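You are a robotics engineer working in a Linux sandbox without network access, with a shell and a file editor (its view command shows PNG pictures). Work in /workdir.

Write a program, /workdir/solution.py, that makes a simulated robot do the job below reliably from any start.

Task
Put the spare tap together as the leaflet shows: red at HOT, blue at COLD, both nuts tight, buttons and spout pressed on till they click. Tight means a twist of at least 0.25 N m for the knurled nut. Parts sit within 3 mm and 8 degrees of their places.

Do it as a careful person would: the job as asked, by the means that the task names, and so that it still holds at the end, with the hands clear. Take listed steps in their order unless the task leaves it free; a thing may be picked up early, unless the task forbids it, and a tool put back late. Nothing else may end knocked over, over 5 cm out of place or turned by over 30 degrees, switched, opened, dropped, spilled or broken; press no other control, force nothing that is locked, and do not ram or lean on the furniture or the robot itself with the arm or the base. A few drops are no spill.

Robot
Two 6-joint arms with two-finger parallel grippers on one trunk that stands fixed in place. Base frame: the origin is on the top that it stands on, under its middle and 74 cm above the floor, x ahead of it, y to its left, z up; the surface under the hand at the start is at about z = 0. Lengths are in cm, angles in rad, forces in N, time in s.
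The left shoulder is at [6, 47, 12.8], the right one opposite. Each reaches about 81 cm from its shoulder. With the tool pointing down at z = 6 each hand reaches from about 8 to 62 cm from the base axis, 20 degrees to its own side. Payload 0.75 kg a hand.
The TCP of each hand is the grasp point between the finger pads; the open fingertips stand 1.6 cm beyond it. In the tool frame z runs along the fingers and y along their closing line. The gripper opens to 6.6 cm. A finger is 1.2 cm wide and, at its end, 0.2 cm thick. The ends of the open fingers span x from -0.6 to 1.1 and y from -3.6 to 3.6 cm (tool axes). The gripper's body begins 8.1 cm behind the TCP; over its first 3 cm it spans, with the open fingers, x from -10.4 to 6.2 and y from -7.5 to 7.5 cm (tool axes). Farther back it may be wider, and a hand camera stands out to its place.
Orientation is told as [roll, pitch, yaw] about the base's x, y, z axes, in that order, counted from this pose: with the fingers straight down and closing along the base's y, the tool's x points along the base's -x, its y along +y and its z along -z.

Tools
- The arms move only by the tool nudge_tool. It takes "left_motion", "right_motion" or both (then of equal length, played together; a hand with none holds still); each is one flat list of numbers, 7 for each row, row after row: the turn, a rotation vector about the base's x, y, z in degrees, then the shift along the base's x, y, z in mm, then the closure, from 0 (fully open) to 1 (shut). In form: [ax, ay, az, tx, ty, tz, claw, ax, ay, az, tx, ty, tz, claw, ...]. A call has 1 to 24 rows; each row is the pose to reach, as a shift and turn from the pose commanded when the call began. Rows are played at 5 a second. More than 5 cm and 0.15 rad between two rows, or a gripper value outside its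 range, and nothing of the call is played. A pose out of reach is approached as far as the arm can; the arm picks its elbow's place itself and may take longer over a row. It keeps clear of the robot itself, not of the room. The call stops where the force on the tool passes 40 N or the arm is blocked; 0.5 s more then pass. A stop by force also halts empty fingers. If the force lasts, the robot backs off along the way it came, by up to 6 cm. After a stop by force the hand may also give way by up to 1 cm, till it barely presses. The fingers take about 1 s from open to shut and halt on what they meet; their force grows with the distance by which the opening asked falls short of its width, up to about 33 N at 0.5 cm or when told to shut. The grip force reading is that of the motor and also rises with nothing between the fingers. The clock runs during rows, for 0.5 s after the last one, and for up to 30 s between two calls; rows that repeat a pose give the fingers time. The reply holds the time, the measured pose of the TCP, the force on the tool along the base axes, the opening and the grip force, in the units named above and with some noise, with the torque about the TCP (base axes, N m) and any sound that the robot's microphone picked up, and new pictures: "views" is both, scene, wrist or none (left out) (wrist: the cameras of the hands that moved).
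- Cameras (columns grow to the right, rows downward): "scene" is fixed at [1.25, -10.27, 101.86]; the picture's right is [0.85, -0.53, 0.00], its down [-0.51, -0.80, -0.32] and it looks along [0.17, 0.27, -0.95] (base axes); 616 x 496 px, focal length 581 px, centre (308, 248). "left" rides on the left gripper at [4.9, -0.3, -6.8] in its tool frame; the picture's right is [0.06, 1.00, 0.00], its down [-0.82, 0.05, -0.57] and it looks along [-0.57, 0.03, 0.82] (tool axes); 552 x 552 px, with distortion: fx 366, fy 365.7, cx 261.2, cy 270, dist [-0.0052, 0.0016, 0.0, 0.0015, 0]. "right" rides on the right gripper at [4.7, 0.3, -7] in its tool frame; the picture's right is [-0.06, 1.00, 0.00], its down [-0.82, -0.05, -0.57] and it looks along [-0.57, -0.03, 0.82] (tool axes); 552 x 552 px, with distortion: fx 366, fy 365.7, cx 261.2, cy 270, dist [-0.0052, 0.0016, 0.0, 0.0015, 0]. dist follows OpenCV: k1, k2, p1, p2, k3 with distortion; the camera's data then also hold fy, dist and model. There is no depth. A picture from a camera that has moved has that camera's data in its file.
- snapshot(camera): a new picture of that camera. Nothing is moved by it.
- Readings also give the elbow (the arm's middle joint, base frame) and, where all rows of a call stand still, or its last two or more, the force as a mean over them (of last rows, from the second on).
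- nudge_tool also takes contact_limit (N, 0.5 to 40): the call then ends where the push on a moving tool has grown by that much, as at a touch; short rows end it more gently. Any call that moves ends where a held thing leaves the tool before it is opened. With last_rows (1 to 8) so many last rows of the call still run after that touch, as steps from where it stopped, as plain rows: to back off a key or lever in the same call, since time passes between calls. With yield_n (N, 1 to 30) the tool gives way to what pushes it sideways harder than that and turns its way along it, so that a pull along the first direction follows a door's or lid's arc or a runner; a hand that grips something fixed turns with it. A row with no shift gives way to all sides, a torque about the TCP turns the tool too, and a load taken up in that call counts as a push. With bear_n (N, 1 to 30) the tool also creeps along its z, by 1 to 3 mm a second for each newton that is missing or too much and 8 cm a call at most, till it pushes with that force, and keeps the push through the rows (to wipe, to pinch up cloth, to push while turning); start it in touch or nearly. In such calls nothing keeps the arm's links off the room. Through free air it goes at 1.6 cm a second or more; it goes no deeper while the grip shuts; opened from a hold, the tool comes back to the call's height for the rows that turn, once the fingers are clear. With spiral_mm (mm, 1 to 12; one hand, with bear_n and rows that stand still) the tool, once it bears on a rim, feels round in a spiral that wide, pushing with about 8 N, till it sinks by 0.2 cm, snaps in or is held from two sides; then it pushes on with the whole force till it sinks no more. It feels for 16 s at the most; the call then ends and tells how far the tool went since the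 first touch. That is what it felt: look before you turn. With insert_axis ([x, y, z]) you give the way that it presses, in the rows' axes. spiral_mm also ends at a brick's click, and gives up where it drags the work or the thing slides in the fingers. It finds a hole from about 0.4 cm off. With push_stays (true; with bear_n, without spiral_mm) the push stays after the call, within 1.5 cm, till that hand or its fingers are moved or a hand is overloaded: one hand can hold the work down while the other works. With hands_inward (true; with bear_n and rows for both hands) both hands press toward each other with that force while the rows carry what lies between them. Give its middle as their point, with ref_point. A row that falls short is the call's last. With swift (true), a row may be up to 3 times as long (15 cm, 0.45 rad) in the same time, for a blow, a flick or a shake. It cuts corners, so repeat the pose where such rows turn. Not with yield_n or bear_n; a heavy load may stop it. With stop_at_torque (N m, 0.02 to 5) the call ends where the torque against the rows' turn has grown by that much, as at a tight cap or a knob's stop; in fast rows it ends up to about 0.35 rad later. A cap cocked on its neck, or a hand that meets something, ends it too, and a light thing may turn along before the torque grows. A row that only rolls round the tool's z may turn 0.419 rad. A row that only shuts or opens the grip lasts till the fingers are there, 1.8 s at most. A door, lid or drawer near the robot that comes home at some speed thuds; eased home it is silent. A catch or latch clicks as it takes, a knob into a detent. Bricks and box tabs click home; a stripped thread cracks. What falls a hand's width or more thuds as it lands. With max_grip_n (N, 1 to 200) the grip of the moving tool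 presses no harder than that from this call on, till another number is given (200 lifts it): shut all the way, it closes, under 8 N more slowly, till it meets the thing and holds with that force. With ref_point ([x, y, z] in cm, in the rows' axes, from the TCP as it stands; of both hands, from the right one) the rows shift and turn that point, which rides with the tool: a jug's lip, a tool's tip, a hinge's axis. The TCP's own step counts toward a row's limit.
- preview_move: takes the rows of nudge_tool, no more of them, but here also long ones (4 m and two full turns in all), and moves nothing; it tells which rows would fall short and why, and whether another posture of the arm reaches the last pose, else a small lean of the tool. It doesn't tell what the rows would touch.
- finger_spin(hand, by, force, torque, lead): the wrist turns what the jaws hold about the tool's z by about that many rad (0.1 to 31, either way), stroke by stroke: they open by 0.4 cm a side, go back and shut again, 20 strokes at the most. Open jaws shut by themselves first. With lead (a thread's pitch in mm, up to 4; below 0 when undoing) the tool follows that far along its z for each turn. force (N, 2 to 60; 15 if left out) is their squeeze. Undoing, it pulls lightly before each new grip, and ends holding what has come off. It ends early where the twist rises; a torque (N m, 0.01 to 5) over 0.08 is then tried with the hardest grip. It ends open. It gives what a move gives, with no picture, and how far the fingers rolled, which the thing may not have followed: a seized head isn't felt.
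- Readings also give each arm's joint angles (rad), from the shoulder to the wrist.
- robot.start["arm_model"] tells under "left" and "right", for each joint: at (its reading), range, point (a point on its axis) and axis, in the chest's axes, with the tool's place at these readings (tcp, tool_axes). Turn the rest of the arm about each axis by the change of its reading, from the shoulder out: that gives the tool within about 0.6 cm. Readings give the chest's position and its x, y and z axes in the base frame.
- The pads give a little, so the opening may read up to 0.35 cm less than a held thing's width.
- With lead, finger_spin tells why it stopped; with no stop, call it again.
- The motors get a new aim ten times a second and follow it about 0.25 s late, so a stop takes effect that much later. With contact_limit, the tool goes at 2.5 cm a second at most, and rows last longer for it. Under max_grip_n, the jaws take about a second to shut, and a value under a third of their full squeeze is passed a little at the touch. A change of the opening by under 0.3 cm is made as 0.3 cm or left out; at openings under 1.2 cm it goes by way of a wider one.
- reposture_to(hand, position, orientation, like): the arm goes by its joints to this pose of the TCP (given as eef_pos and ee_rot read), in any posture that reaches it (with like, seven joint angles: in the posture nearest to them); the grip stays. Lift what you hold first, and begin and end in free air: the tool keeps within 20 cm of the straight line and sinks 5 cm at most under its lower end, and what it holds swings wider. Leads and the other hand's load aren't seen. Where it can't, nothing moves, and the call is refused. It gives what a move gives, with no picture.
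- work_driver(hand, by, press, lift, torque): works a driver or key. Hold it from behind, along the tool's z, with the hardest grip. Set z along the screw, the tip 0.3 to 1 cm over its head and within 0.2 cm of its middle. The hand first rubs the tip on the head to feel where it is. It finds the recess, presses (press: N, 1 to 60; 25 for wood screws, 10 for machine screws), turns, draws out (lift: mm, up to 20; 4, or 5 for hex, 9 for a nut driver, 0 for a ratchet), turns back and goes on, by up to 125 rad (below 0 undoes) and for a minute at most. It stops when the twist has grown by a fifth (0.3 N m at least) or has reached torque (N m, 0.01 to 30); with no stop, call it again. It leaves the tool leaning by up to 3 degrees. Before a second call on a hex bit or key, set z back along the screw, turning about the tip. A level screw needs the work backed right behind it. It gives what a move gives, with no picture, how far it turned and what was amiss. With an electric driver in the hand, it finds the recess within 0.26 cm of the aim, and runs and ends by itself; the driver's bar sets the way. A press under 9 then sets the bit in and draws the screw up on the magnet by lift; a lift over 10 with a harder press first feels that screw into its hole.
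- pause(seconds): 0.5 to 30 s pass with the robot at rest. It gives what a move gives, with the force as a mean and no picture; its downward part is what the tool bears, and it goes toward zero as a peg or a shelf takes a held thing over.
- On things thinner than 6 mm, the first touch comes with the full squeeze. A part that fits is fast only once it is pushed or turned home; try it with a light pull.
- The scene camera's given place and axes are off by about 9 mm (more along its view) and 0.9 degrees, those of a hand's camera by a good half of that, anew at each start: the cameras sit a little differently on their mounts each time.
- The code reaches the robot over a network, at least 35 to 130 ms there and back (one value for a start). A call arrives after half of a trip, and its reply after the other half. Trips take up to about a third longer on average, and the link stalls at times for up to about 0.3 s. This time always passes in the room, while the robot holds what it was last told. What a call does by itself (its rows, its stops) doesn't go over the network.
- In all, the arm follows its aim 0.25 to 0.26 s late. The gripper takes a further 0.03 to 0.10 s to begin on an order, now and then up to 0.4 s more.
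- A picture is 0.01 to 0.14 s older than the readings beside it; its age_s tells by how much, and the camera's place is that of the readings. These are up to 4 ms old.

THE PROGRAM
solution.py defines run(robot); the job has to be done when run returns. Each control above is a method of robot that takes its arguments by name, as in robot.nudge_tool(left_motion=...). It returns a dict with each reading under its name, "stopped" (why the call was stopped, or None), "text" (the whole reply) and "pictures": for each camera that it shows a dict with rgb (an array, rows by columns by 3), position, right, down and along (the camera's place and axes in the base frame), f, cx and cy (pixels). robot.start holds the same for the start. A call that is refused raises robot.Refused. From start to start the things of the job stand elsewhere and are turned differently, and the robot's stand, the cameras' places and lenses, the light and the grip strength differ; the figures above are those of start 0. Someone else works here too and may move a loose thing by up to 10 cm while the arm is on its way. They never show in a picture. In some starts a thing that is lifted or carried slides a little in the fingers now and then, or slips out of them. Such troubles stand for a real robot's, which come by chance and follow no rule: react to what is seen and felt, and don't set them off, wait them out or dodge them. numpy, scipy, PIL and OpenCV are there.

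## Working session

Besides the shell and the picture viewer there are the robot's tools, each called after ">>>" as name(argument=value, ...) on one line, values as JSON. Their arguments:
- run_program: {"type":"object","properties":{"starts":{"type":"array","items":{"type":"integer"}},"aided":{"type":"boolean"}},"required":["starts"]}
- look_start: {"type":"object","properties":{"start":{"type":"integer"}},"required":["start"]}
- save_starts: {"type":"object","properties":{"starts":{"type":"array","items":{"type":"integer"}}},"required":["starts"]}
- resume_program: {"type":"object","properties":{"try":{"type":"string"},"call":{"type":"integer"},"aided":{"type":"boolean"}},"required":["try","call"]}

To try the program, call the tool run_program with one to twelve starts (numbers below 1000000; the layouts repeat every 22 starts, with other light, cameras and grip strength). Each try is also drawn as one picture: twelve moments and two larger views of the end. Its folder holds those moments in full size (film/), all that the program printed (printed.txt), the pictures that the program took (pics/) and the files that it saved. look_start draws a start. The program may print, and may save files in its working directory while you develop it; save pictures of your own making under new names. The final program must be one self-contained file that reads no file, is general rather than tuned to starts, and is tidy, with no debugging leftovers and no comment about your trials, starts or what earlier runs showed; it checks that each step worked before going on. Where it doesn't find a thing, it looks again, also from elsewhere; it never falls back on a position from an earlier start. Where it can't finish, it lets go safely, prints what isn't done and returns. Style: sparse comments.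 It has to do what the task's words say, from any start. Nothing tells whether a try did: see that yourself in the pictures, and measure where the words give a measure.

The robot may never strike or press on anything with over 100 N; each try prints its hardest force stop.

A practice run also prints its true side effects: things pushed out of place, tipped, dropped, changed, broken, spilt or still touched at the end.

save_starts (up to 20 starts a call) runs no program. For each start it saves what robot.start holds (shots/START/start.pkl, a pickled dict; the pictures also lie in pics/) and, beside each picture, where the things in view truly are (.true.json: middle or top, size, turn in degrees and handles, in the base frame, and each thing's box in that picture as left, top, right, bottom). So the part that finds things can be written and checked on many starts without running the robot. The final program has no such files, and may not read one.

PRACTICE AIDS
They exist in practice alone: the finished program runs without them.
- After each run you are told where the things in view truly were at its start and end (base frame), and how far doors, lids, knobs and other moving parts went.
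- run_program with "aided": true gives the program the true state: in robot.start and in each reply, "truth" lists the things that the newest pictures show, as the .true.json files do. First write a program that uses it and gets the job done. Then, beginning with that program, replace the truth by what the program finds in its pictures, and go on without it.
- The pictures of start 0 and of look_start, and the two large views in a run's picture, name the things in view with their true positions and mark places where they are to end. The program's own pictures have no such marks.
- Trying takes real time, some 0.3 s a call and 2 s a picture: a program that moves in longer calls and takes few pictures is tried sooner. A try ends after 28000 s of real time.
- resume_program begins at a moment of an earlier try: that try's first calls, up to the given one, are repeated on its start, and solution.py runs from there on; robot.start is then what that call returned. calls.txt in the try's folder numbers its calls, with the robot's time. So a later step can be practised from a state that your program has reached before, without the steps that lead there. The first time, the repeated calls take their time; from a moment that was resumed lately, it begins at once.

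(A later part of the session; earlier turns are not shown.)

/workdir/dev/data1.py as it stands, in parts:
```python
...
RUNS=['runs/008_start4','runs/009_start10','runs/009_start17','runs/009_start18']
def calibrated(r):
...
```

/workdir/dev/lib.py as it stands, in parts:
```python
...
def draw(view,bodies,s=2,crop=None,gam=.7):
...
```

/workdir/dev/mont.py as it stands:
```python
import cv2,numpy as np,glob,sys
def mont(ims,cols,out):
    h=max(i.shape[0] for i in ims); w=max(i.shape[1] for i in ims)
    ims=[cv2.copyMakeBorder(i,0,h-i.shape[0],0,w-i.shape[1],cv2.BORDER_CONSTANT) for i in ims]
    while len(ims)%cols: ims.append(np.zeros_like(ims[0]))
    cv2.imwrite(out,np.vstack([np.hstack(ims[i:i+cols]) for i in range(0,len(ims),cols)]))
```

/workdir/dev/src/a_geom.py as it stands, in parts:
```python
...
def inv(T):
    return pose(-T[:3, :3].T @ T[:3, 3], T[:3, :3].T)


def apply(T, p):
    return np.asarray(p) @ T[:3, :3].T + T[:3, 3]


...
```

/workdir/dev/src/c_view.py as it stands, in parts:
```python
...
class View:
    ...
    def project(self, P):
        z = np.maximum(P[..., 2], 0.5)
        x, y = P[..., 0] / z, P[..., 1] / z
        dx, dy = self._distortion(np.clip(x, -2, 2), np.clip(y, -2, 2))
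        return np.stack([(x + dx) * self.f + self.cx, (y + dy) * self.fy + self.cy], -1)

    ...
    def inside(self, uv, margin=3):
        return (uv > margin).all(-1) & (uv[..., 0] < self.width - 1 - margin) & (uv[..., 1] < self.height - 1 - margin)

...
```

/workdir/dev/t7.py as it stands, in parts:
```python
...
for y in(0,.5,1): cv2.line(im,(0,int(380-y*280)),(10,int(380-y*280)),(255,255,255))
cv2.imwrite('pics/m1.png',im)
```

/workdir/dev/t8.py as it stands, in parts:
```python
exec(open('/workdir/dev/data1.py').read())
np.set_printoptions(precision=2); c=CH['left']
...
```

```bash
cd /workdir; cat dev/lib.py dev/models_dev.py dev/data1.py; cat dev/ba.py
```

```text
import sys,os,glob,json,pickle
sys.path.insert(0,'/workdir/dev')
from mont import mont
for _f in sorted(glob.glob('/workdir/dev/src/*.py')): exec(compile(open(_f).read(),_f,'exec'))
np.set_printoptions(linewidth=200,suppress=True,precision=3)
def loadpic(f):
    d=json.load(open(f[:-4]+'.json')); d['rgb']=cv2.imread(f)[...,::-1].copy(); return d
def table_colour(pic):
    l=np.log(cv2.blur(pic['rgb'].astype('f4'),(5,5))[::4,::4].reshape(-1,3)+6)
    y=(l[:,0]+l[:,1])/2-l[:,2]; r=l[:,0]-l[:,1]; k=(y<np.percentile(y,2)+.08)
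    return np.median(y[k]),np.median(r[k])
def draw(view,bodies,s=2,crop=None,gam=.7):
    im=(255*(np.clip(view.rgb[...,::-1],0,255)/255.)**gam).astype('uint8'); im=cv2.resize(im,None,fx=s,fy=s,interpolation=cv2.INTER_CUBIC)
    allp=[]
    for k,(m,T) in enumerate(bodies):
        o=Outline(view,m,T,[b for j,b in enumerate(bodies) if j!=k],3)
        if not len(o.index): continue
        f,st=o.match(np.zeros(len(o.index)),1.5)
        for p,e,a in zip(o.uv,f,st):
            cv2.circle(im,tuple(np.round(((p+.5)*s-.5)*16).astype(int)),12,(0,255,0) if abs(e)<1.3 and a>.3 else (0,0,255),-1,cv2.LINE_AA,4)
        if k==0: allp=o.uv
    if crop and len(allp):
        c=(allp.min(0)+allp.max(0))/2*s; im=cv2.getRectSubPix(im,(crop,crop),(float(round(c[0])),float(round(c[1]))))
    return im[::-1,::-1].copy()
# parametrised models for measuring
DIM = dict(
 deck=dict(hx=4.5,hy=14.5,top=4.0,th=2.0,r=.2,py=10.0,ph=2.3,pr=.3,pt=.5,sr=1.6,sh=2.0,sc=.12,qh=1.0,qt=3.5,qc=.15),
 cover=dict(h=2.6,H=3.3,r=.3,c=.3,cz=.3,hr=.7),
 handle=dict(h=2.2,H=2.1,r=.3,c=.3,cz=.3,z0=.7,hh=.45),
 flange=dict(h=2.7,H=1.4,r=.3,c=.3,cz=.3,hh=1.05),
 nut=dict(r=2.0,H=1.6,c=.06,hr=.8),
 button=dict(r=1.0,H=1.2,c=.15,cz=.15),
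 cart=dict(r=1.05,bh=1.6,lx=1.45,ly=.22,l0=1.6,l1=2.0,cr=.62,ch=3.2,sh=.4,st=5.3,tr=.28,H=6.3),
)
def build(name,d,colour=RED):
    g=type('d',(),d); m=Model(.35 if name=='deck' else .15)
    if name=='deck':
        m.loft([rect(g.hx,g.hy,g.top-g.th,g.r),rect(g.hx,g.hy,g.top,g.r)],WHITE)
        for y in (-g.py,0,g.py):
            m.loft([rect(g.ph,g.ph,0,g.pr),rect(g.ph,g.ph,g.pt-.08,g.pr),rect(g.ph-.08,g.ph-.08,g.pt,g.pr-.08)],BRASS,(0,y,g.top))
            if y: m.loft([circle(g.sr,g.pt),circle(g.sr,g.sh-g.sc),circle(g.sr-g.sc,g.sh)],BRASS,(0,y,g.top))
            else: m.loft([rect(g.qh,g.qh,g.pt),rect(g.qh,g.qh,g.qt-g.qc),rect(g.qh-g.qc,g.qh-g.qc,g.qt)],BRASS,(0,y,g.top))
    elif name in('cover','handle','flange'):
        z0=d.get('z0',0)
        m.loft([rect(g.h,g.h,z0,g.r),rect(g.h,g.h,g.H-g.cz,g.r),rect(g.h-g.c,g.h-g.c,g.H,.1)],BRASS)
        m.hole(circle(g.hr,g.H) if name=='cover' else rect(g.hh,g.hh,g.H))
    elif name=='nut':
        m.loft([circle(g.r,0),circle(g.r,g.H-g.c),circle(g.r-g.c,g.H)],BRASS).hole(circle(g.hr,g.H))
    elif name=='button':
        m.loft([circle(g.r,0),circle(g.r,g.H-g.cz),circle(g.r-g.c,g.H)],colour)
    elif name=='cart':
        m.loft([circle(g.r,0),circle(g.r,g.bh)],colour)
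        m.box((-g.lx,-g.ly,g.l0),(g.lx,g.ly,g.l1),BRASS)
        m.loft([circle(g.cr,g.bh,16),circle(g.cr,g.ch,16)],BRASS)
        m.box((-g.sh,-g.sh,g.ch),(g.sh,g.sh,g.st),BRASS)
        m.loft([circle(g.tr,g.st,12),circle(g.tr,g.H,12)],BRASS)
    return m.done()
exec(open('/workdir/dev/lib.py').read()); exec(open('/workdir/dev/models_dev.py').read()); exec(open('/workdir/dev/ba.py').read())
DOWN=np.diag([-1.,1,-1])
def tool(o,h): return pose(o[h+'_eef_pos'],Rotation.from_euler('xyz',o[h+'_ee_rot']).as_matrix()@DOWN)
def fingers(gap,full=False):
    m=Model(.15)
    for s in (1,-1):
        def sec(z):
            t=(1.6-z)/4.1; x0,x1,y0,y1=-.13-1.485*t,.87+.81*t,.415*t-.005,.16+1.82*t
            return [[x1,s*(gap/2+y1),z],[x0,s*(gap/2+y1),z],[x0,s*(gap/2+y0),z],[x1,s*(gap/2+y0),z]]
        m.loft([sec(-5.6 if full else -2.5),sec(1.6)],DARK)
    m.done(); m.n1[m.points[:,2]<-2.2]=0
    return m
def loadrun(r):
    L=[(h,o) for h,p,R,o in pickle.load(open(r+'/log.pkl','rb')) if o['pictures']]
    out=[]; X={}; bal={}
    for h in('left','right'):
        os_=[o for hh,o in L if hh==h]
        bal[h]=np.median([table_colour(o['pictures'][h]) for o in os_],0)
        fs=[]
        for o in os_[-5:]:
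            v=View(o['pictures'][h],bal[h]); T0=inv(v.told)@tool(o,h); m=fingers(6.6)
            fs.append(max((fit(v,m,T0,spread([.42,.3,.52],.3),reaches=(25,12,5,3),start=T0@pose((x,y,0))) for x in(-.5,0,.5) for y in(-.4,0,.4)),key=lambda f:f.quality))
        X[h]=max(fs,key=lambda f:f.quality).T
        for o in os_:
            v=View(o['pictures'][h],bal[h]); v.blocked=cv2.dilate(v.mask(fingers(6.6,True),X[h]),np.ones((7,7))).astype('f4')
            out.append(dict(view=v,h=h,tool=tool(o,h),X=X[h],run=r,cam=tool(o,h)@inv(X[h]),o={k:o[k] for k in o if k not in('pictures','truth')}))
    return out
_st=pickle.load(open('/workdir/shots/0/start.pkl','rb')); CH={h:Chain(_st,h) for h in('left','right')}
RUNS=['runs/008_start4','runs/009_start10','runs/009_start17','runs/009_start18']
def calibrated(r):
    O=pickle.load(open('dev/deckobs.pkl','rb')); V=loadrun(r)
    for h,c in CH.items():
        def A(o):
            R=o['tool'][:3,:3]; B=np.zeros((6,6)); B[:3,:3]=B[3:,3:]=R
            return np.hstack([c.jacobian(c.joints(o['tool'])),B,np.eye(6)[:,:3]])
        w=1/np.r_[[.03]*3,[rad(.15)]*3]; M=[];y=[]
        for o in O:
            if o['run']==r and o['h']==h:
                true=shifted(o['W'],[1,0,0])@inv(o['T'])@o['X']; M.append(A(o)*w[:,None]); y.append(w*np.r_[true[:3,3]-o['tool'][:3,3],rotvec(true@inv(o['tool']))])
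        M=np.vstack(M); pr=np.r_[[.05]*9,[rad(.3)]*3,[.3]*3]; x=np.linalg.solve(M.T@M+np.diag(1/pr**2),M.T@np.concatenate(y))
        for o in V:
            if o['h']==h:
                e=A(o)@x; o['cam']=pose(o['tool'][:3,3]+e[:3],rot(e[3:])@o['tool'][:3,:3])@inv(o['X'])
    return V
def refine_dims(name,d,obs,free,colour=RED,rounds=((12,8),(8,5),(5,3),(5,3),(3,),(3,)),sig=.3,builder=None,verbose=True):
    """obs: list of dict(view,T0,cov,T,others). joint solve of dims and poses"""
    builder=builder or build
    d=dict(d); d0=dict(d)
    for reaches in rounds:
        cache={}
        def get(var):
            if var not in cache:
                m=builder(name,d,var); dP=[]
                for k in free:
                    E=np.vstack(builder(name,{**d,k:d[k]+1e-3},var).edges)[m.edge_of]
                    dP.append((E[:,:3]*(1-m.share)+E[:,3:6]*m.share-m.points)/1e-3)
                cache[var]=m,np.array(dP)
            return cache[var]
        n=len(free)
        A=np.eye(n)/sig**2; b=np.array([d0[k]-d[k] for k in free])/sig**2; qs=[]; back=[]
        for o in obs:
            mm,dP=get(o.get('var',colour))
            f=fit(o['view'],mm,o['T0'],o['cov'],o.get('others',()),reaches,start=o.get('T')); o['T']=f.T; o['fit']=f; qs.append(f.quality)
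            line=Outline(o['view'],mm,f.T,o.get('others',()),reaches[-1]+1)
            if len(line.index)<6: back.append(None); continue
            off,J=line.offsets(f.T); e,st=line.match(off,reaches[-1]*.6); sc=max(.5,reaches[-1]*.25)
            w=line.weight*st/(1+(e/sc)**2)**1.5/.8**2
            Jd=np.einsum('kni,ni->nk',dP[:,line.index],J[:,:3]); pr=np.linalg.inv(o['cov'])
            Hp=np.linalg.inv(J.T@(J*w[:,None])+pr); C=Jd.T@(J*w[:,None]); gp=J.T@(w*e)-pr@untwist(inv(o['T0'])@f.T)
            A+=Jd.T@(Jd*w[:,None])-C@Hp@C.T; b+=Jd.T@(w*e)-C@Hp@gp; back.append((Hp,C,gp))
        x=np.linalg.solve(A,b)
        for o,bk in zip(obs,back):
            if bk: o['T']=o['T']@twist(bk[0]@(bk[2]-bk[1].T@x))
        for k,v in zip(free,x): d[k]+=v
    sd=np.sqrt(np.diag(np.linalg.inv(A)))
    if verbose: print(name,' '.join(f'{k}={d[k]:.3f}({s:.3f})' for k,s in zip(free,sd)),'q',np.round(np.percentile(qs,[0,25,50,100]),2))
    return d
def refine_shared(name,d,groups,free,builder,rounds=(8,5,5,3,3,3),sig=.3):
    """groups: list of dict(cov, X, obs=[dict(view,T0,var,others)]); pose = T0 @ X"""
    d=dict(d); d0=dict(d); n=len(free)
    for reach in rounds:
        cache={}
        def get(var):
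            if var not in cache:
                m=builder(name,d,var); dP=[]
                for k in free:
                    E=np.vstack(builder(name,{**d,k:d[k]+1e-3},var).edges)[m.edge_of]
                    dP.append((E[:,:3]*(1-m.share)+E[:,3:6]*m.share-m.points)/1e-3)
                cache[var]=m,np.array(dP)
            return cache[var]
        N=n+6*len(groups); A=np.zeros((N,N)); b=np.zeros(N); A[:n,:n]=np.eye(n)/sig**2; b[:n]=np.array([d0[k]-d[k] for k in free])/sig**2; es=[]
        for gi,g in enumerate(groups):
            sl=np.arange(n+6*gi,n+6*gi+6); pr=np.linalg.inv(g['cov']); A[np.ix_(sl,sl)]+=pr; b[sl]-=pr@untwist(g['X']); ix=np.r_[np.arange(n),sl]
            for o in g['obs']:
                m,dP=get(o['var']); T=o['T']=o['T0']@g['X']; line=Outline(o['view'],m,T,o.get('others',()),reach)
                if len(line.index)<6: continue
                off,J=line.offsets(T); e,st=line.match(off,reach*.6); sc=max(.5,reach*.25); es+=list(e[st>.5])
                w=line.weight*st/(1+(e/sc)**2)**1.5/.8**2
                J=np.c_[np.einsum('kni,ni->nk',dP[:,line.index],J[:,:3]),J]; A[np.ix_(ix,ix)]+=J.T@(J*w[:,None]); b[ix]+=J.T@(w*e)
        x=np.linalg.solve(A,b)
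        for k,v in zip(free,x): d[k]+=v
        for gi,g in enumerate(groups): g['X']=g['X']@twist(x[n+6*gi:n+6*gi+6])
    sd=np.sqrt(np.diag(np.linalg.inv(A)))
    print(name,' '.join(f'{k}={d[k]:.3f}({s:.3f})' for k,s in zip(free,sd)),'err',np.percentile(np.abs(es),[50,90]))
    return d
```

```bash
cd /workdir; cat solution.py; cat dev/explib.py dev/kin.py dev/mont.py; cat dev/layouts.json | head -c 3000; ls shots/0 shots/0/pics; ls start0/pics
```

```text
"""Assemble the spare tap. Lengths are in cm; poses are 4x4 matrices."""
import itertools

import cv2
import numpy as np
from scipy.spatial.transform import Rotation

norm = np.linalg.norm
rad = np.radians
EX, EY, EZ = np.eye(3)


# ---------------------------------------------------------------- geometry

def unit(v):
    return v / (norm(v, axis=-1, keepdims=True) + 1e-12)


def rot(v):
    x, y, z = v
    a = np.sqrt(x * x + y * y + z * z) + 1e-12
    k = np.array([[0, -z, y], [z, 0, -x], [-y, x, 0]]) / a
    return np.eye(3) + np.sin(a) * k + (1 - np.cos(a)) * k @ k


def rotvec(R):
    return Rotation.from_matrix(R[:3, :3]).as_rotvec()


def pose(p=(0, 0, 0), R=None):
    T = np.eye(4)
    T[:3, 3] = p
    if R is not None:
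        T[:3, :3] = R
    return T


def turn(axis, degrees):
    return pose(R=rot(axis * rad(degrees)))


def inv(T):
    return pose(-T[:3, :3].T @ T[:3, 3], T[:3, :3].T)


def apply(T, p):
    return np.asarray(p) @ T[:3, :3].T + T[:3, 3]


def twist(x):
    return pose(x[:3], rot(x[3:]))


def untwist(T):
    return np.r_[T[:3, 3], rotvec(T)]


def shifted(T, d):
    return pose(T[:3, 3] + d, T[:3, :3])


def blend(A, B, s):
    return pose(A[:3, 3] * (1 - s) + B[:3, 3] * s, rot(rotvec(B[:3, :3] @ A[:3, :3].T) * s) @ A[:3, :3])


def distance(A, B):
    return norm(A[:3, 3] - B[:3, 3])


def angle(A, B):
    return np.degrees(np.arccos(np.clip((np.sum(A[:3, :3] * B[:3, :3]) - 1) / 2, -1, 1)))


def tilt(T):
    return np.degrees(np.arccos(np.clip(T[2, 2], -1, 1)))


def heading(T):
    return np.degrees(np.arctan2(T[1, 0] - T[0, 1], T[0, 0] + T[1, 1]))


def standing(x, y, yaw=0.0, z=0.0):
    return pose((x, y, z), rot(EZ * rad(yaw)))


def adjoint(T):
    """Maps a small twist in T's own frame to the frame that T is given in."""
    A = np.zeros((6, 6))
    A[:3, :3] = A[3:, 3:] = T[:3, :3]
    A[:3, 3:] = np.cross(T[:3, 3], T[:3, :3].T).T
    return A


def spread(shift, degrees):
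    """Covariance of a twist with these standard deviations."""
    return np.diag(np.r_[np.broadcast_to(shift, 3), rad(np.broadcast_to(degrees, 3))] ** 2)


# ------------------------------------------------------------ solid models

TABLE, BRASS, WHITE, RED, BLUE, WOOD, DARK, HOLE = range(8)


def circle(r, z, n=28):
    a = (np.arange(n) + 0.5) * 2 * np.pi / n
    return np.c_[1.004 * r * np.cos(a), 1.004 * r * np.sin(a), np.full(n, z)]


def rect(hx, hy, z, r=0.0):
    steps = (0.0, 45.0, 90.0) if r else (0.0,)
    return np.array([[sx * (hx - r) + r * np.cos(rad(90 * k + a)), sy * (hy - r) + r * np.sin(rad(90 * k + a)), z]
                     for k, (sx, sy) in enumerate(((1, 1), (-1, 1), (-1, -1), (1, -1))) for a in steps])


class Model:
    """Convex pieces for ray casting and collisions, and points along their edges for fitting."""

    def __init__(self, spacing=0.2):
        self.spacing = spacing
        self.pieces, self.edges = [], []

    def loft(self, rings, material, at=(0, 0, 0), convex=True, fitted=True):
        V = np.array(rings, float) + at
        nxt = np.roll(V, -1, 1)
        side = unit(np.cross(nxt[1:] - V[:-1], V[1:] - nxt[:-1]) * np.sign(
            np.cross(V[0] - V[0].mean(0), nxt[0] - V[0]).sum(0) @ (V[1].mean(0) - V[0].mean(0))))
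        cap = unit(np.cross(V - V.mean(1, keepdims=True), nxt - V).sum(1))
        cap *= np.sign(cap[0] @ (V[1].mean(0) - V[0].mean(0)))
        for a, b in [(0, len(V) - 1)] if convex else [(k, k + 1) for k in range(len(V) - 1)]:
            pts = V[a:b + 1].reshape(-1, 3)
            n = np.vstack([side[a:b].reshape(-1, 3), -cap[a], cap[b]])
            centre = pts.mean(0)
            self.pieces.append((n, (pts @ n.T).max(0), material, centre, norm(pts - centre, axis=1).max(), pts))
        if fitted:
            faces = np.concatenate([np.broadcast_to(-cap[0], V[:1].shape), side, np.broadcast_to(cap[-1], V[:1].shape)])
            self._edge(V, nxt, faces[:-1], faces[1:], material)
            self._edge(V[:-1], V[1:], np.roll(side, 1, 1), side, material)
        return self

    def box(self, lo, hi, material, fitted=True):
        c, h = (np.array(lo) + hi) / 2, (np.array(hi) - lo) / 2
        return self.loft([rect(h[0], h[1], -h[2]), rect(h[0], h[1], h[2])], material, c, fitted=fitted)

    def hole(self, ring, up=1.0):
        n = np.broadcast_to(EZ * up, ring.shape)
        a, b = ring, np.roll(ring, -1, 0)
        self._edge(a, b, n, unit(np.cross(EZ, b - a)), HOLE)
        return self

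    def _edge(self, a, b, n1, n2, material):
        rows = np.concatenate([a, b, n1, n2], -1).reshape(-1, 12)
        self.edges.append(np.c_[rows, np.full(len(rows), material)])

    def done(self):
        E = np.vstack(self.edges)
        length = norm(E[:, 3:6] - E[:, :3], axis=1)
        count = np.maximum(1, np.round(length / self.spacing)).astype(int)
        self.edge_of = i = np.repeat(np.arange(len(E)), count)
        self.share = np.concatenate([(np.arange(c) + 0.5) / c for c in count])[:, None]
        self.points = E[i, :3] * (1 - self.share) + E[i, 3:6] * self.share
        self.tangent = unit(E[i, 3:6] - E[i, :3])
        self.n1, self.n2, self.material = E[i, 6:9], E[i, 9:12], E[i, 12].astype(int)
        self.length = (length / count)[i]
        self.corners = np.vstack([p[5] for p in self.pieces])
        self.centre = (self.corners.min(0) + self.corners.max(0)) / 2
        self.radius = norm(self.corners - self.centre, axis=1).max()
        return self

    def cast(self, origin, rays):
        """Distance and material of the first hit of each unit ray."""
        depth, material = np.full(len(rays), np.inf), np.zeros(len(rays), int)
        for n, d, mat, centre, radius, _ in self.pieces:
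            c = centre - origin
            i = np.flatnonzero(c @ c - np.maximum(rays @ c, 0) ** 2 < radius ** 2)
            if len(i):
                slope = rays[i] @ n.T + 1e-12
                t = (d - n @ origin) / slope
                enter = np.where(slope < 0, t, -np.inf).max(1)
                hit = (enter < np.where(slope > 0, t, np.inf).min(1)) & (enter > 0) & (enter < depth[i])
                depth[i[hit]], material[i[hit]] = enter[hit], mat
        return depth, material

    def clearance(self, points, limit=3.0):
        """Roughly the distance of each point from the model, up to the limit."""
        out = np.full(len(points), float(limit))
        for n, d, _, centre, radius, _ in self.pieces:
            i = np.flatnonzero(((points - centre) ** 2).sum(1) < (radius + limit) ** 2)
            if len(i):
                out[i] = np.minimum(out[i], (points[i] @ n.T - d).max(1))
        return out


# -------------------------------------------------------------- kinematics

DOWN = np.diag([-1.0, 1, -1])


class Chain:
    """One arm's links, from the robot's own arm model. Joints: waist, shoulder, elbow, roll, wrist, spin."""

    def __init__(self, start, hand):
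        model, used = start["arm_model"][hand], [0, 1, 3, 4, 5, 6]
        chest = pose(start["chest position"], np.array(start["chest axes"]).T)
        point = apply(chest, np.array(model["point"])[used])
        self.shoulder = point[1]
        self.upper, self.fore = norm(point[2] - point[1]), norm(point[4] - point[2])
        self.hand = norm(apply(chest, model["tcp"]) - point[4])
        self.side = 1 if hand == "left" else -1
        rise = np.arcsin((point[2, 2] - point[1, 2]) / self.upper)
        if (point[2] - point[1])[:2] @ (point[4] - point[1])[:2] < 0:
            rise = np.pi - rise
        self.crank = np.pi / 2 - rise - model["at"][1]
        limits = np.array(model["range"])[used]
        self.low, self.high = limits[:, 0], limits[:, 1]

    def frames(self, q):
        """Tool pose, and a point and the axis of each joint."""
        A = rot(EZ * q[0])
        B = A @ rot(EY * (q[1] + self.crank - np.pi / 2))
        C = A @ rot(EY * (q[1] + q[2] - np.pi / 2))
        D = C @ rot(EX * q[3])
        E = D @ rot(EY * q[4])
        elbow = self.shoulder + B[:, 0] * self.upper
        wrist = elbow + C[:, 0] * self.fore
        R = E @ rot(EX * q[5]) @ np.array([[0, 0, 1.0], [0, 1, 0], [-1, 0, 0]])
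        points = np.array([self.shoulder, self.shoulder, elbow, wrist, wrist, wrist])
        return pose(wrist + E[:, 0] * self.hand, R), points, np.array([EZ, A[:, 1], A[:, 1], C[:, 0], D[:, 1], E[:, 0]])

    def tool(self, q):
        return self.frames(q)[0]

    def jacobian(self, q):
        """Shift and turn of the TCP, in base axes, for each joint."""
        T, points, axes = self.frames(q)
        return np.vstack([np.cross(axes, T[:3, 3] - points).T, axes.T])

    def stretch(self, T):
        return norm(T[:3, 3] - T[:3, 2] * self.hand - self.shoulder)

    def joints(self, T):
        w = T[:3, 3] - T[:3, 2] * self.hand - self.shoulder
        a, b = self.upper, self.fore
        d = np.clip(norm(w), 5, a + b - 1e-3)
        waist = np.arctan2(w[1], w[0])
        rise = np.arctan2(w[2], np.hypot(w[0], w[1])) + np.arccos((a * a + d * d - b * b) / (2 * a * d))
        bend = np.pi - np.arccos((a * a + b * b - d * d) / (2 * a * b))
        M = (rot(EZ * waist) @ rot(EY * (bend - rise))).T @ T[:3, :3]
        wrist, roll = np.arccos(np.clip(M[0, 2], -1, 1)), np.arctan2(M[1, 2], -M[2, 2])
        N = (rot(EX * roll) @ rot(EY * wrist)).T @ M
        return np.array([waist, np.pi / 2 - rise - self.crank, bend + self.crank, roll, wrist, np.arctan2(N[2, 1], N[1, 1])])

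import pickle
def tool(o,h): return pose(o[h+'_eef_pos'],Rotation.from_euler('xyz',o[h+'_ee_rot']).as_matrix()@DOWN)
def run(robot):
    LOG=[]; h='left'; c=Chain(robot.start,h); S={}
    def log(tag,o): LOG.append((tag,S['cmd'].copy(),{k:v for k,v in o.items() if k!='pictures'})); pickle.dump(LOG,open('log.pkl','wb')); return o
    def absolute(T,tag='abs'):
        o=robot.reposture_to(hand=h,position=[float(v) for v in T[:3,3]],orientation=[float(v) for v in Rotation.from_matrix(T[:3,:3]@DOWN).as_euler('xyz')]); S['cmd']=T; return log(tag,o)
    def go(Ts,tag,claw=0,**kw):
        C=S['cmd']; rows=[float(v) for T in Ts for v in [*np.degrees(rotvec(T@inv(C))),*(10*(T[:3,3]-C[:3,3])),claw]]
        o=robot.nudge_tool(left_motion=rows,views='none',**kw); S['cmd']=Ts[-1]; return log(tag,o)
    def line(T,tag,claw=0,step=2,**kw):
        n=int(max(1,np.ceil(distance(T,S['cmd'])/step),np.ceil(angle(T,S['cmd'])/7))); return go([blend(S['cmd'],T,(i+1)/n) for i in range(n)],tag,claw,**kw)
    robot.reposture_to(hand='right',position=[25,-40,25],orientation=[0,0,0])
    for P in ((35,8,16),(25,30,14)):
        A=pose(P,DOWN); absolute(A); q0=c.joints(A)
        for j in range(6):
            e=np.eye(6)[j]; st=.008 if j in(1,2) else .004
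            for k in [0,3,6,5,4,3,2,1,0,-1,-2,-3,-4,-5,-6,-5,-4,-3,-2,-1,0,1,2,3]:
                go([c.tool(q0+e*k*st)],('step',j,k))
            log(('pause',j,0),robot.pause(seconds=3))
    # pressing on the table
    B=pose((24,52,6),DOWN); absolute(shifted(B,[0,0,8])); line(B,'down',1); go([B]*4,'down',1)
    for k in range(1,17): go([shifted(B,[0,0,-3-.5*k])]*3,('press',k),1)
    line(B,'up',1); line(shifted(B,[0,0,-7]),'contact',1,step=.5,contact_limit=5); go([S['cmd']]*3,'after',1)
    line(shifted(S['cmd'],[0,0,5]),'up5',1); absolute(B); line(shifted(B,[0,0,-3.5]),'near',1)
    go([S['cmd']]*15,'bear',1,bear_n=15); go([S['cmd']]*3,'after',1); line(shifted(S['cmd'],[0,0,5]),'up5',1)
    absolute(B); line(B,'open',0); log('spin',robot.finger_spin(hand=h,by=3,lead=1.5)) 
    go([S['cmd']]*3,'after',0)
class Arm:
    def __init__(s, robot, h):
        s.r, s.h = robot, h
        s.last = robot.start
        s.p = np.array(robot.start[h+'_eef_pos']); s.R = rpy(robot.start[h+'_ee_rot']); s.claw = 0
    def go(s, p, R=None, claw=None, step=4.0, views='none', hold=1, quiet=False, **kw):
        p = np.array(p, float); R = s.R if R is None else R
        claw = s.claw if claw is None else claw
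        q, dd = ik(s.h, p, R)
        if q is None or q[5] > 2.19: print('UNREACHABLE', p, dd, q); return s.last
        rv = Rot.from_matrix(R @ s.R.T).as_rotvec(); d = p - s.p
        n = int(max(1, np.ceil(np.linalg.norm(d)/step), np.ceil(np.linalg.norm(rv)/0.14)))
        if n + hold > 24:
            s.go(s.p + d/2, Rot.from_rotvec(rv/2).as_matrix() @ s.R, claw, step, 'none', 0, **kw)
            return s.go(p, R, claw, step, views, hold, **kw)
        rows = []
        for i in list(range(1, n+1)) + [n]*hold:
            rows += list(np.degrees(rv)*i/n) + list(d*10*i/n) + [claw]
        o = s.r.nudge_tool(**{s.h+'_motion': [float(x) for x in rows]}, views=views, **kw)
        s.p, s.R, s.claw, s.last = p, R, claw, o
        e = Rot.from_matrix(rpy(o[s.h+'_ee_rot']) @ R.T).as_rotvec()
        if not quiet: print(s.h[0], p.round(2), 'err', (np.array(o[s.h+'_eef_pos'])-p).round(2), np.degrees(e).round(1), 'F', o[s.h+'_force'], o[s.h+'_finger_gap'], o['stopped'] or '')
        LOG.append((s.h, p, R, {k: v for k, v in o.items()}))
        return o
    def cam_at(s, target, dist, yaw, pitch, up=0):
        """camera looks at target from dist; pitch 0 = tool straight down"""
        R = Rz(yaw) @ Ry(-pitch) @ R0
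        a = np.radians(34.8-up)
        along = R @ np.array([-np.sin(a), 0, np.cos(a)]); c = np.array(target) - along*dist
        return s.go(c - R @ np.array([4.8, 0, -6.9]), R, views='wrist', hold=3, quiet=True)
LOG = []
def dump(): pickle.dump(LOG, open('log.pkl', 'wb'))
import pickle
import numpy as np
from scipy.spatial.transform import Rotation as Rot
R0 = np.diag([-1., 1, -1])
def rpy(r): return Rot.from_euler('xyz', r).as_matrix() @ R0
def Rz(d): return Rot.from_euler('z', d, degrees=True).as_matrix()
def Ry(d): return Rot.from_euler('y', d, degrees=True).as_matrix()
def Rx(d): return Rot.from_euler('x', d, degrees=True).as_matrix()
L1, L2, L3, OFF = 30.585, 30.0, 19.97, 0.196
def ik(h, p, R):
    sg = 1 if h == 'left' else -1
    w = np.array(p) - R[:, 2]*L3 - [6, 47*sg, 12.8]
    az = np.arctan2(w[1], w[0]); r = np.hypot(w[0], w[1]); d = np.hypot(r, w[2])
    if d > L1+L2: return None, d
    a1 = np.arctan2(w[2], r) + np.arccos((L1**2+d*d-L2**2)/(2*L1*d))
    bend = np.pi - np.arccos((L1**2+L2**2-d*d)/(2*L1*L2))
    q2 = np.pi/2 - a1 - OFF; q4 = bend + OFF
    F = Rz(np.degrees(az)) @ Ry(np.degrees(bend-a1))
    M = F.T @ R
    q6 = np.arccos(M[0, 2]); q5 = np.arctan2(M[1, 2], -M[2, 2])
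    N = (Rx(np.degrees(q5)) @ Ry(np.degrees(q6))).T @ M
    q7 = np.arctan2(N[2, 1], N[1, 1])
    return np.array([-sg*az, q2, 0, q4, -sg*q5, q6, -sg*q7]), d
import cv2,numpy as np,glob,sys
def mont(ims,cols,out):
    h=max(i.shape[0] for i in ims); w=max(i.shape[1] for i in ims)
    ims=[cv2.copyMakeBorder(i,0,h-i.shape[0],0,w-i.shape[1],cv2.BORDER_CONSTANT) for i in ims]
    while len(ims)%cols: ims.append(np.zeros_like(ims[0]))
    cv2.imwrite(out,np.vstack([np.hstack(ims[i:i+cols]) for i in range(0,len(ims),cols)]))
{"0": [{"name": "red cartridge", "centre": [14.1, 32.8, 3.2], "yaw": 42.0, "tilt": 0}, {"name": "valve cover", "centre": [43.0, 20.9, 1.7], "yaw": -93.0, "tilt": 0}, {"name": "square handle", "centre": [16.1, 22.0, 1.1], "yaw": 5.0, "tilt": 0}, {"name": "blue cartridge", "centre": [42.9, 29.1, 3.2], "yaw": -32.0, "tilt": 0}, {"name": "valve cover", "centre": [51.2, 46.7, 1.7], "yaw": -111.0, "tilt": 0}, {"name": "square handle", "centre": [34.9, 36.5, 1.1], "yaw": 139.0, "tilt": 0}, {"name": "spout flange", "centre": [16.3, -5.7, 0.7], "yaw": 72.0, "tilt": 0}, {"name": "knurled nut", "centre": [13.0, 2.6, 0.8], "yaw": 42.0, "tilt": 0}, {"name": "red button", "centre": [37.5, 26.3, 0.6], "yaw": 93.0, "tilt": 0}, {"name": "knurled nut", "centre": [26.0, -9.1, 0.8], "yaw": 59.0, "tilt": 0}, {"name": "blue button", "centre": [22.5, 32.9, 0.6], "yaw": 128.0, "tilt": 0}, {"name": "tap spout", "centre": [38.2, -7.7, 4.3], "yaw": 172.0, "tilt": 16}, {"name": "cartridge stand", "centre": [21.5, 12.0, 0.7], "yaw": -90.0, "tilt": 0}, {"name": "leaflet", "centre": [59.6, 13.2, 13.3], "yaw": -93.0, "tilt": 0}, {"name": "spout stand", "centre": [37.7, -22.0, 1.7], "yaw": -90.0, "tilt": 0}], "1": [{"name": "red cartridge", "centre": [49.4, 12.2, 3.2], "yaw": 125.0, "tilt":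 0}, {"name": "valve cover", "centre": [15.5, 31.5, 1.7], "yaw": -107.0, "tilt": 0}, {"name": "square handle", "centre": [53.0, 34.6, 1.1], "yaw": 20.0, "tilt": 0}, {"name": "blue cartridge", "centre": [48.5, -3.5, 3.2], "yaw": 124.0, "tilt": 0}, {"name": "valve cover", "centre": [16.2, 4.0, 1.7], "yaw": 23.0, "tilt": 0}, {"name": "square handle", "centre": [44.3, 36.1, 1.1], "yaw": -97.0, "tilt": 0}, {"name": "spout flange", "centre": [10.7, -19.1, 0.7], "yaw": -123.0, "tilt": 0}, {"name": "knurled nut", "centre": [28.2, -3.7, 0.8], "yaw": -101.0, "tilt": 0}, {"name": "red button", "centre": [26.3, 23.4, 0.6], "yaw": -173.0, "tilt": 0}, {"name": "knurled nut", "centre": [27.3, -15.0, 0.8], "yaw": -103.0, "tilt": 0}, {"name": "blue button", "centre": [20.5, 15.8, 0.6], "yaw": -53.0, "tilt": 0}, {"name": "tap spout", "centre": [51.1, -27.2, 3.0], "yaw": -135.0, "tilt": 102}, {"name": "cartridge stand", "centre": [26.5, 7.0, 0.7], "yaw": -90.0, "tilt": 0}, {"name": "spout stand", "centre": [42.9, -32.5, 1.7], "yaw": -70.0, "tilt": 0}, {"name": "leaflet", "centre": [65.6, 5.6, 13.3], "yaw": -88.0, "tilt": 0}], "2": [{"name": "red cartridge", "centre": [25.4, -24.2, 3.2], "yaw": -1.0, "tilt": 0}, {"name": "valve cover", "centre": [11.8, 5.3, 1.7], "yaw": 149.0, "tilt": 0}, {"name": "square handle", "centre": [14.8, -11.2, 1.1], "yaw": -115.0, "tilt": 0}, {"name": "blue cartridge", "centre": [17.4, -2.1, 3.2], "yaw": -158.0, "tilt": 0}, {"name": "valve cover", "centre": [49.8, 24.1, 1.7], "yaw": -41.0, "tilt": 0}, {"name": "square handle", "centre": [32.3, 13.8, 1.1], "yaw": 90.0, "tilt": 0}, {"name": "spout flange", "centre": [14.7, -27.1, 0.7], "yaw": -102.0, "tilt": 0}, {"name": "knurled nut", "shots/0:
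pics
start.pkl

shots/0/pics:
000_left.json
000_left.png
000_left.true.json
000_right.json
000_right.png
000_right.true.json
000_scene.json
000_scene.png
000_scene.true.json
000_left.json
000_left.png
000_right.json
000_right.png
000_scene.json
000_scene.png
```

View /workdir/start0/pics/000_scene.png

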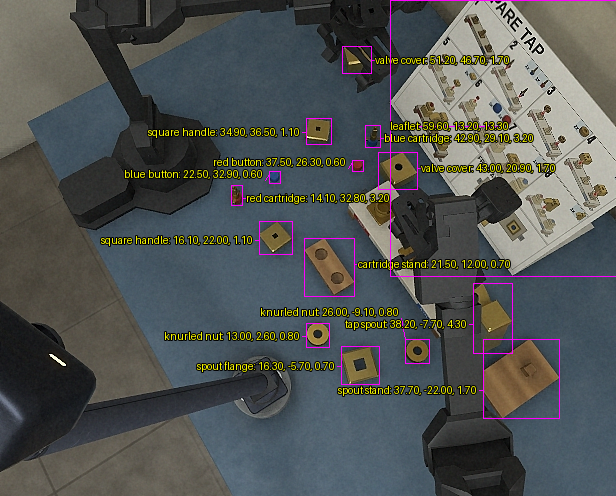

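```bash
cd /workdir; ls runs/006_start0/pics | head -80; ls runs/008_start4/pics | wc -l; cat runs/008_start4/calls.txt | head -20; cat shots/0/pics/000_scene.true.json | head -c 2500
```

```text
000_left.json
000_left.png
000_right.json
000_right.png
000_scene.json
000_scene.png
003_left.json
003_left.png
005_left.json
005_left.png
006_left.json
006_left.png
007_left.json
007_left.png
009_left.json
009_left.png
010_left.json
010_left.png
012_left.json
012_left.png
013_left.json
013_left.png
015_left.json
015_left.png
016_left.json
016_left.png
019_left.json
019_left.png
020_left.json
020_left.png
021_left.json
021_left.png
023_left.json
023_left.png
024_left.json
024_left.png
026_left.json
026_left.png
029_left.json
029_left.png
030_left.json
030_left.png
033_left.json
033_left.png
034_left.json
034_left.png
037_left.json
037_left.png
038_left.json
038_left.png
041_left.json
041_left.png
042_left.json
042_left.png
048_right.json
048_right.png
049_right.json
049_right.png
053_right.json
053_right.png
054_right.json
054_right.png
058_right.json
058_right.png
060_right.json
060_right.png
062_right.json
062_right.png
064_right.json
064_right.png
065_right.json
065_right.png
130
1 1.6 s nudge_tool
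2 4.4 s nudge_tool
3 4.5 s snapshot
4 7.4 s nudge_tool
5 9.2 s nudge_tool
6 11.7 s nudge_tool
7 14.1 s nudge_tool
8 17.3 s nudge_tool
9 20.8 s nudge_tool
10 23.2 s nudge_tool
11 25.2 s nudge_tool
12 28.6 s nudge_tool
13 31.3 s nudge_tool
14 33.1 s nudge_tool
15 34.9 s nudge_tool
16 36.6 s nudge_tool
17 38.2 s nudge_tool
18 43.0 s nudge_tool
19 47.3 s nudge_tool
20 49.0 s nudge_tool
{"time_s": 0.0, "things": [{"name": "red cartridge", "centre": [14.1, 32.8, 3.2], "size": [2.9, 2.1, 6.3], "yaw": 42.0, "tilt": 0, "foot_top_z": [0.0, 6.3], "box": [231, 185, 242, 205]}, {"name": "valve cover", "centre": [43.0, 20.9, 1.7], "size": [5.2, 5.2, 3.3], "yaw": -93.0, "tilt": 0, "foot_top_z": [0.0, 3.3], "box": [378, 152, 417, 189]}, {"name": "square handle", "centre": [16.1, 22.0, 1.1], "size": [4.4, 4.4, 2.1], "yaw": 5.0, "tilt": 0, "foot_top_z": [0.0, 2.1], "box": [259, 221, 292, 254]}, {"name": "blue cartridge", "centre": [42.9, 29.1, 3.2], "size": [2.9, 2.1, 6.3], "yaw": -32.0, "tilt": 0, "foot_top_z": [0.0, 6.3], "box": [365, 125, 380, 147]}, {"name": "valve cover", "centre": [51.2, 46.7, 1.7], "size": [5.2, 5.2, 3.3], "yaw": -111.0, "tilt": 0, "foot_top_z": [0.0, 3.3], "box": [342, 46, 371, 73]}, {"name": "square handle", "centre": [34.9, 36.5, 1.1], "size": [4.4, 4.4, 2.1], "yaw": 139.0, "tilt": 0, "foot_top_z": [0.0, 2.1], "box": [306, 118, 331, 144]}, {"name": "spout flange", "centre": [16.3, -5.7, 0.7], "size": [5.4, 5.4, 1.4], "yaw": 72.0, "tilt": 0, "foot_top_z": [0.0, 1.4], "box": [341, 346, 379, 384]}, {"name": "knurled nut", "centre": [13.0, 2.6, 0.8], "size": [4.0, 4.0, 1.6], "yaw": 42.0, "tilt": 0, "foot_top_z": [0.0, 1.6], "box": [306, 323, 329, 347]}, {"name": "red button", "centre": [37.5, 26.3, 0.6], "size": [2.0, 2.0, 1.2], "yaw": 93.0, "tilt": 0, "foot_top_z":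 [0.0, 1.2], "box": [352, 160, 363, 171]}, {"name": "knurled nut", "centre": [26.0, -9.1, 0.8], "size": [4.0, 4.0, 1.6], "yaw": 59.0, "tilt": 0, "foot_top_z": [0.0, 1.6], "box": [405, 339, 429, 363]}, {"name": "blue button", "centre": [22.5, 32.9, 0.6], "size": [2.0, 2.0, 1.2], "yaw": 128.0, "tilt": 0, "foot_top_z": [0.0, 1.2], "box": [269, 171, 280, 183]}, {"name": "tap spout", "centre": [38.2, -7.7, 4.3], "size": [4.4, 14.4, 10.7], "yaw": 172.0, "tilt": 16, "foot_top_z": [-2.7, 11.4], "box": [473, 283, 512, 353]}, {"name": "cartridge stand", "centre": [21.5, 12.0, 0.7], "size": [10.0, 4.4, 1.4], "yaw": -90.0, "tilt": 0, "foot_top_z": [0.0, 1.4], "box": [304, 238, 354, 296]}, {"name": "leaflet", "centre": [59.6, 13.2, 13.3], "size": [42.0, 19.3, 26.5], "yaw": -93.0, "tilt": 0, "foot_top_z": [0.0, 26.5], "box": [390, 0, 616, 276]}, {"name": "spout stand", "centre": [37.7, -22.0, 1.7], "size": [8.0, 12.5, 3.3], "yaw": -90.0, "tilt": 0, "foot_top_z": [0.0, 3.3], "box": [483, 339, 559, 418]}]}
```

```bash
cd /workdir; cat > dev/t9.py <<'E'
exec(open('/workdir/dev/lib.py').read())
fs=sorted(glob.glob('runs/006_start0/pics/*.png'))
ims=[]
for f in fs:
    im=cv2.imread(f)[::-1,::-1]; im=(255*(im/255.)**.7).astype('uint8'); im=cv2.resize(im,(276,276),interpolation=cv2.INTER_AREA); cv2.putText(im,os.path.basename(f)[:9],(2,14),0,.5,(0,255,255)); ims.append(im)
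mont(ims,6,'pics/m1.png')
E
python dev/t9.py
```

```text
(no output)
```

View /workdir/pics/m1.png

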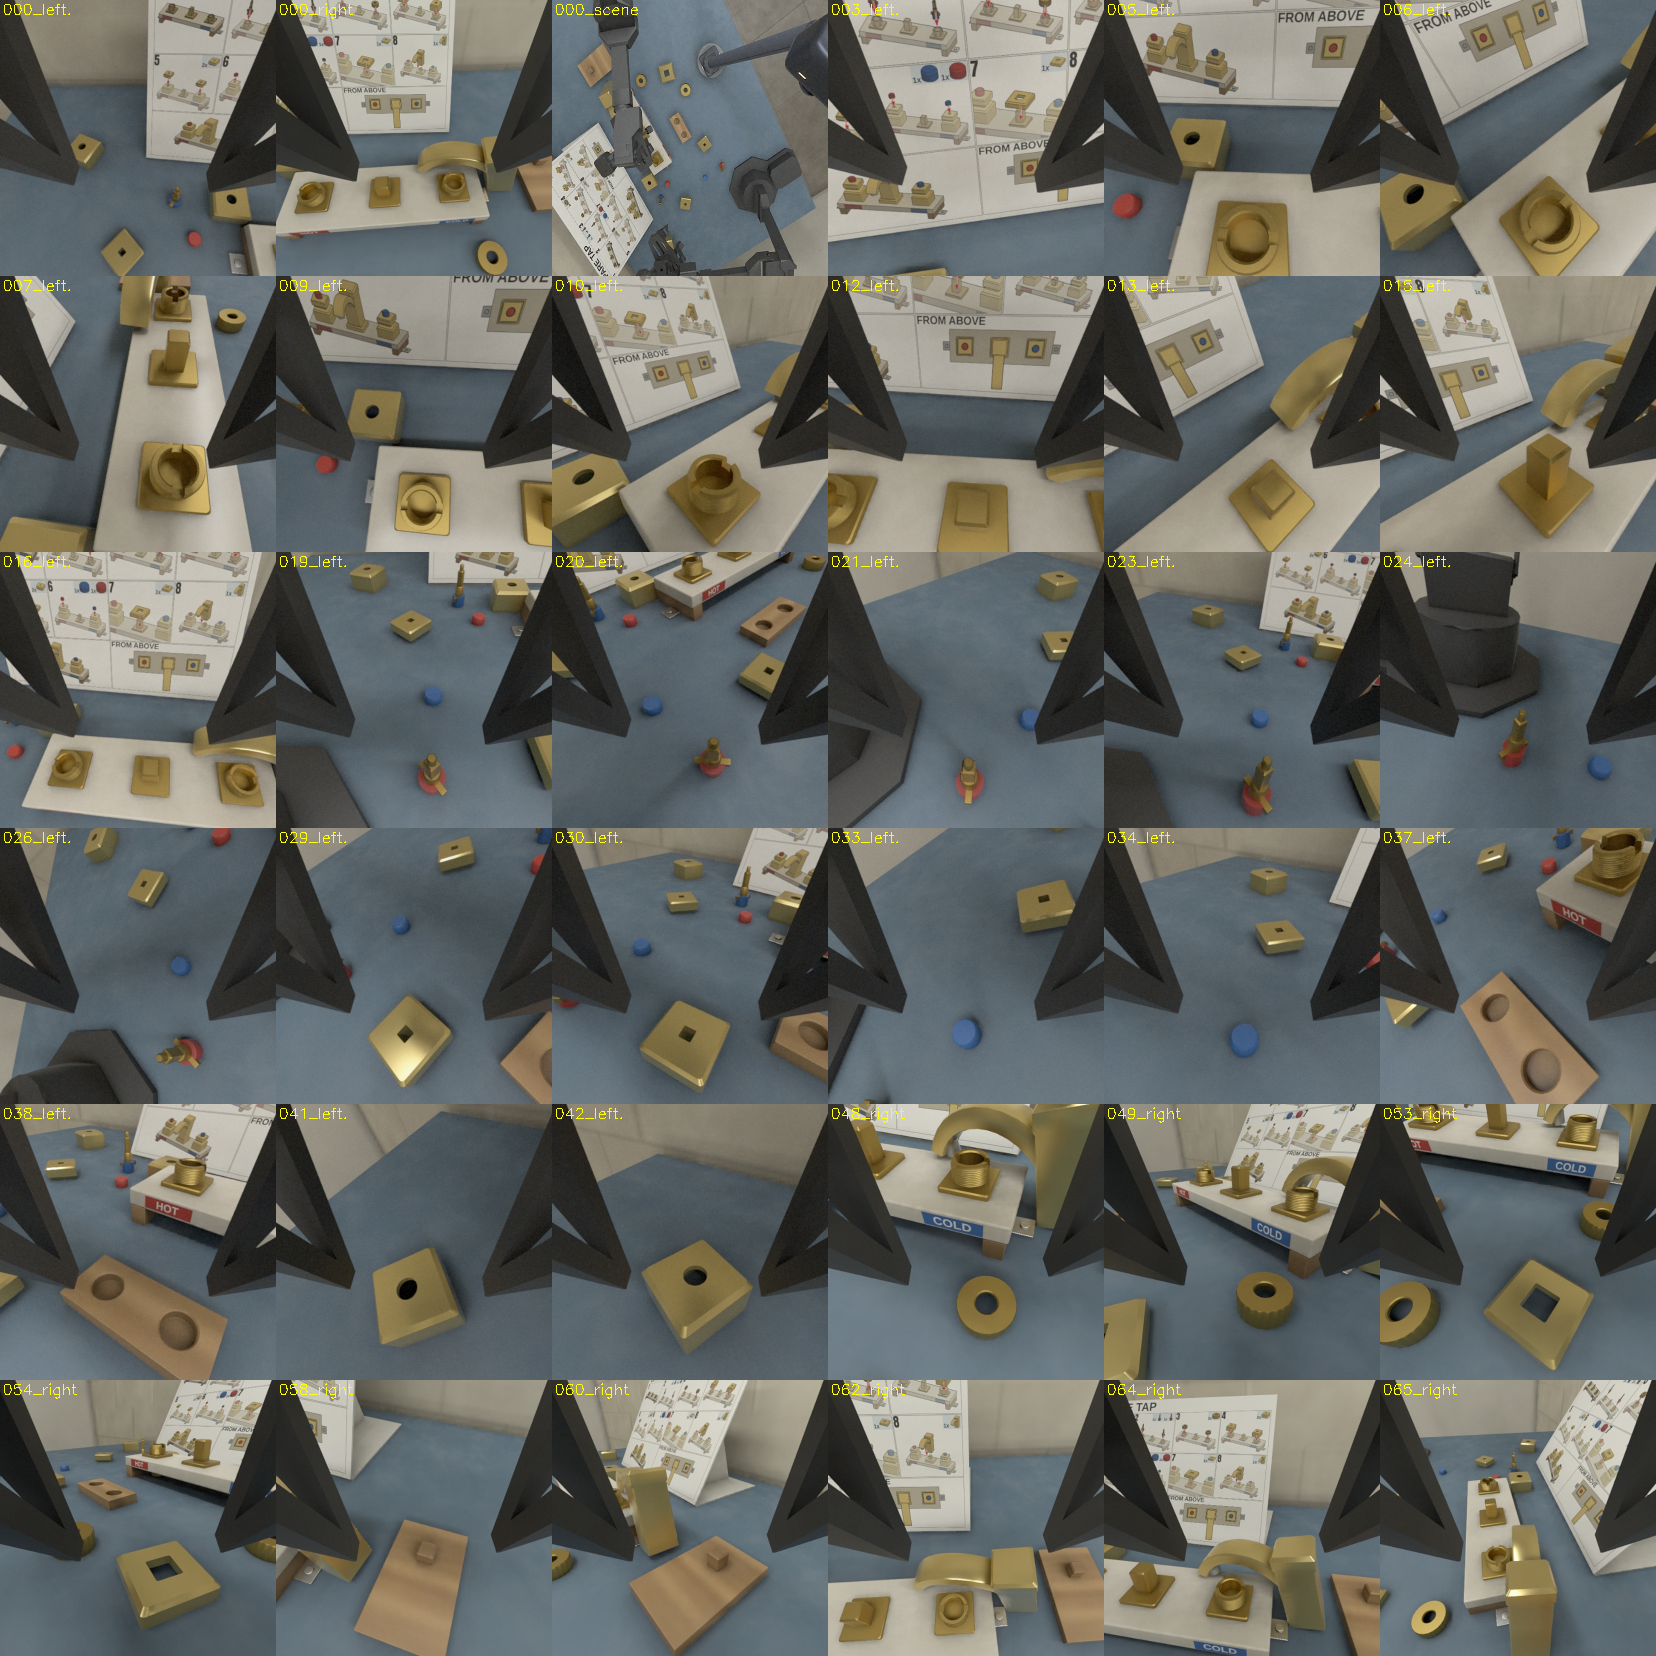

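```bash
cd /workdir; cat > dev/t9.py <<'E'
exec(open('/workdir/dev/data1.py').read())
Ls=json.load(open('dev/layouts.json'))
for k,L in Ls.items():
    d={t['name']:t for t in L}
    s=d['tap spout']; st=d['spout stand']; lf=d['leaflet']; c=d['cartridge stand']['centre']
    print(k,'deck',c[0]+13.5,c[1]-7,'spout',s['centre'],s['yaw'],s['tilt'],'stand',st['centre'],st['yaw'],'leaf',lf['centre'][:2],lf['yaw'])
ims=[]
for r in RUNS:
    V=calibrated(r); L=Ls[str(int(r.split('start')[1])%22)]; s=[t for t in L if t['name']=='tap spout'][0]
    for i,o in enumerate(V):
        P=apply(inv(o['cam']),s['centre']); uv=o['view'].project(P)
        if P[2]>0 and o['view'].inside(uv,60) and P[2]<32 and o['view'].blocked[int(uv[1]),int(uv[0])]==0:
            im=draw(o['view'],[],1); im=cv2.resize(im,(330,330),interpolation=cv2.INTER_AREA); cv2.putText(im,r[-2:]+':%d'%i,(2,14),0,.5,(0,255,255)); ims.append(im)
print(len(ims)); mont(ims[:30],6,'pics/m1.png')
E
python dev/t9.py
```

```text
0 deck 35.0 5.0 spout [38.2, -7.7, 4.3] 172.0 16 stand [37.7, -22.0, 1.7] -90.0 leaf [59.6, 13.2] -93.0
1 deck 40.0 0.0 spout [51.1, -27.2, 3.0] -135.0 102 stand [42.9, -32.5, 1.7] -70.0 leaf [65.6, 5.6] -88.0Traceback (most recent call last):
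  File "/workdir/dev/t9.py", line 5, in <module>
    s=d['tap spout']; st=d['spout stand']; lf=d['leaflet']; c=d['cartridge stand']['centre']
                                                              ~^^^^^^^^^^^^^^^^^^^
KeyError: 'cartridge stand'
```

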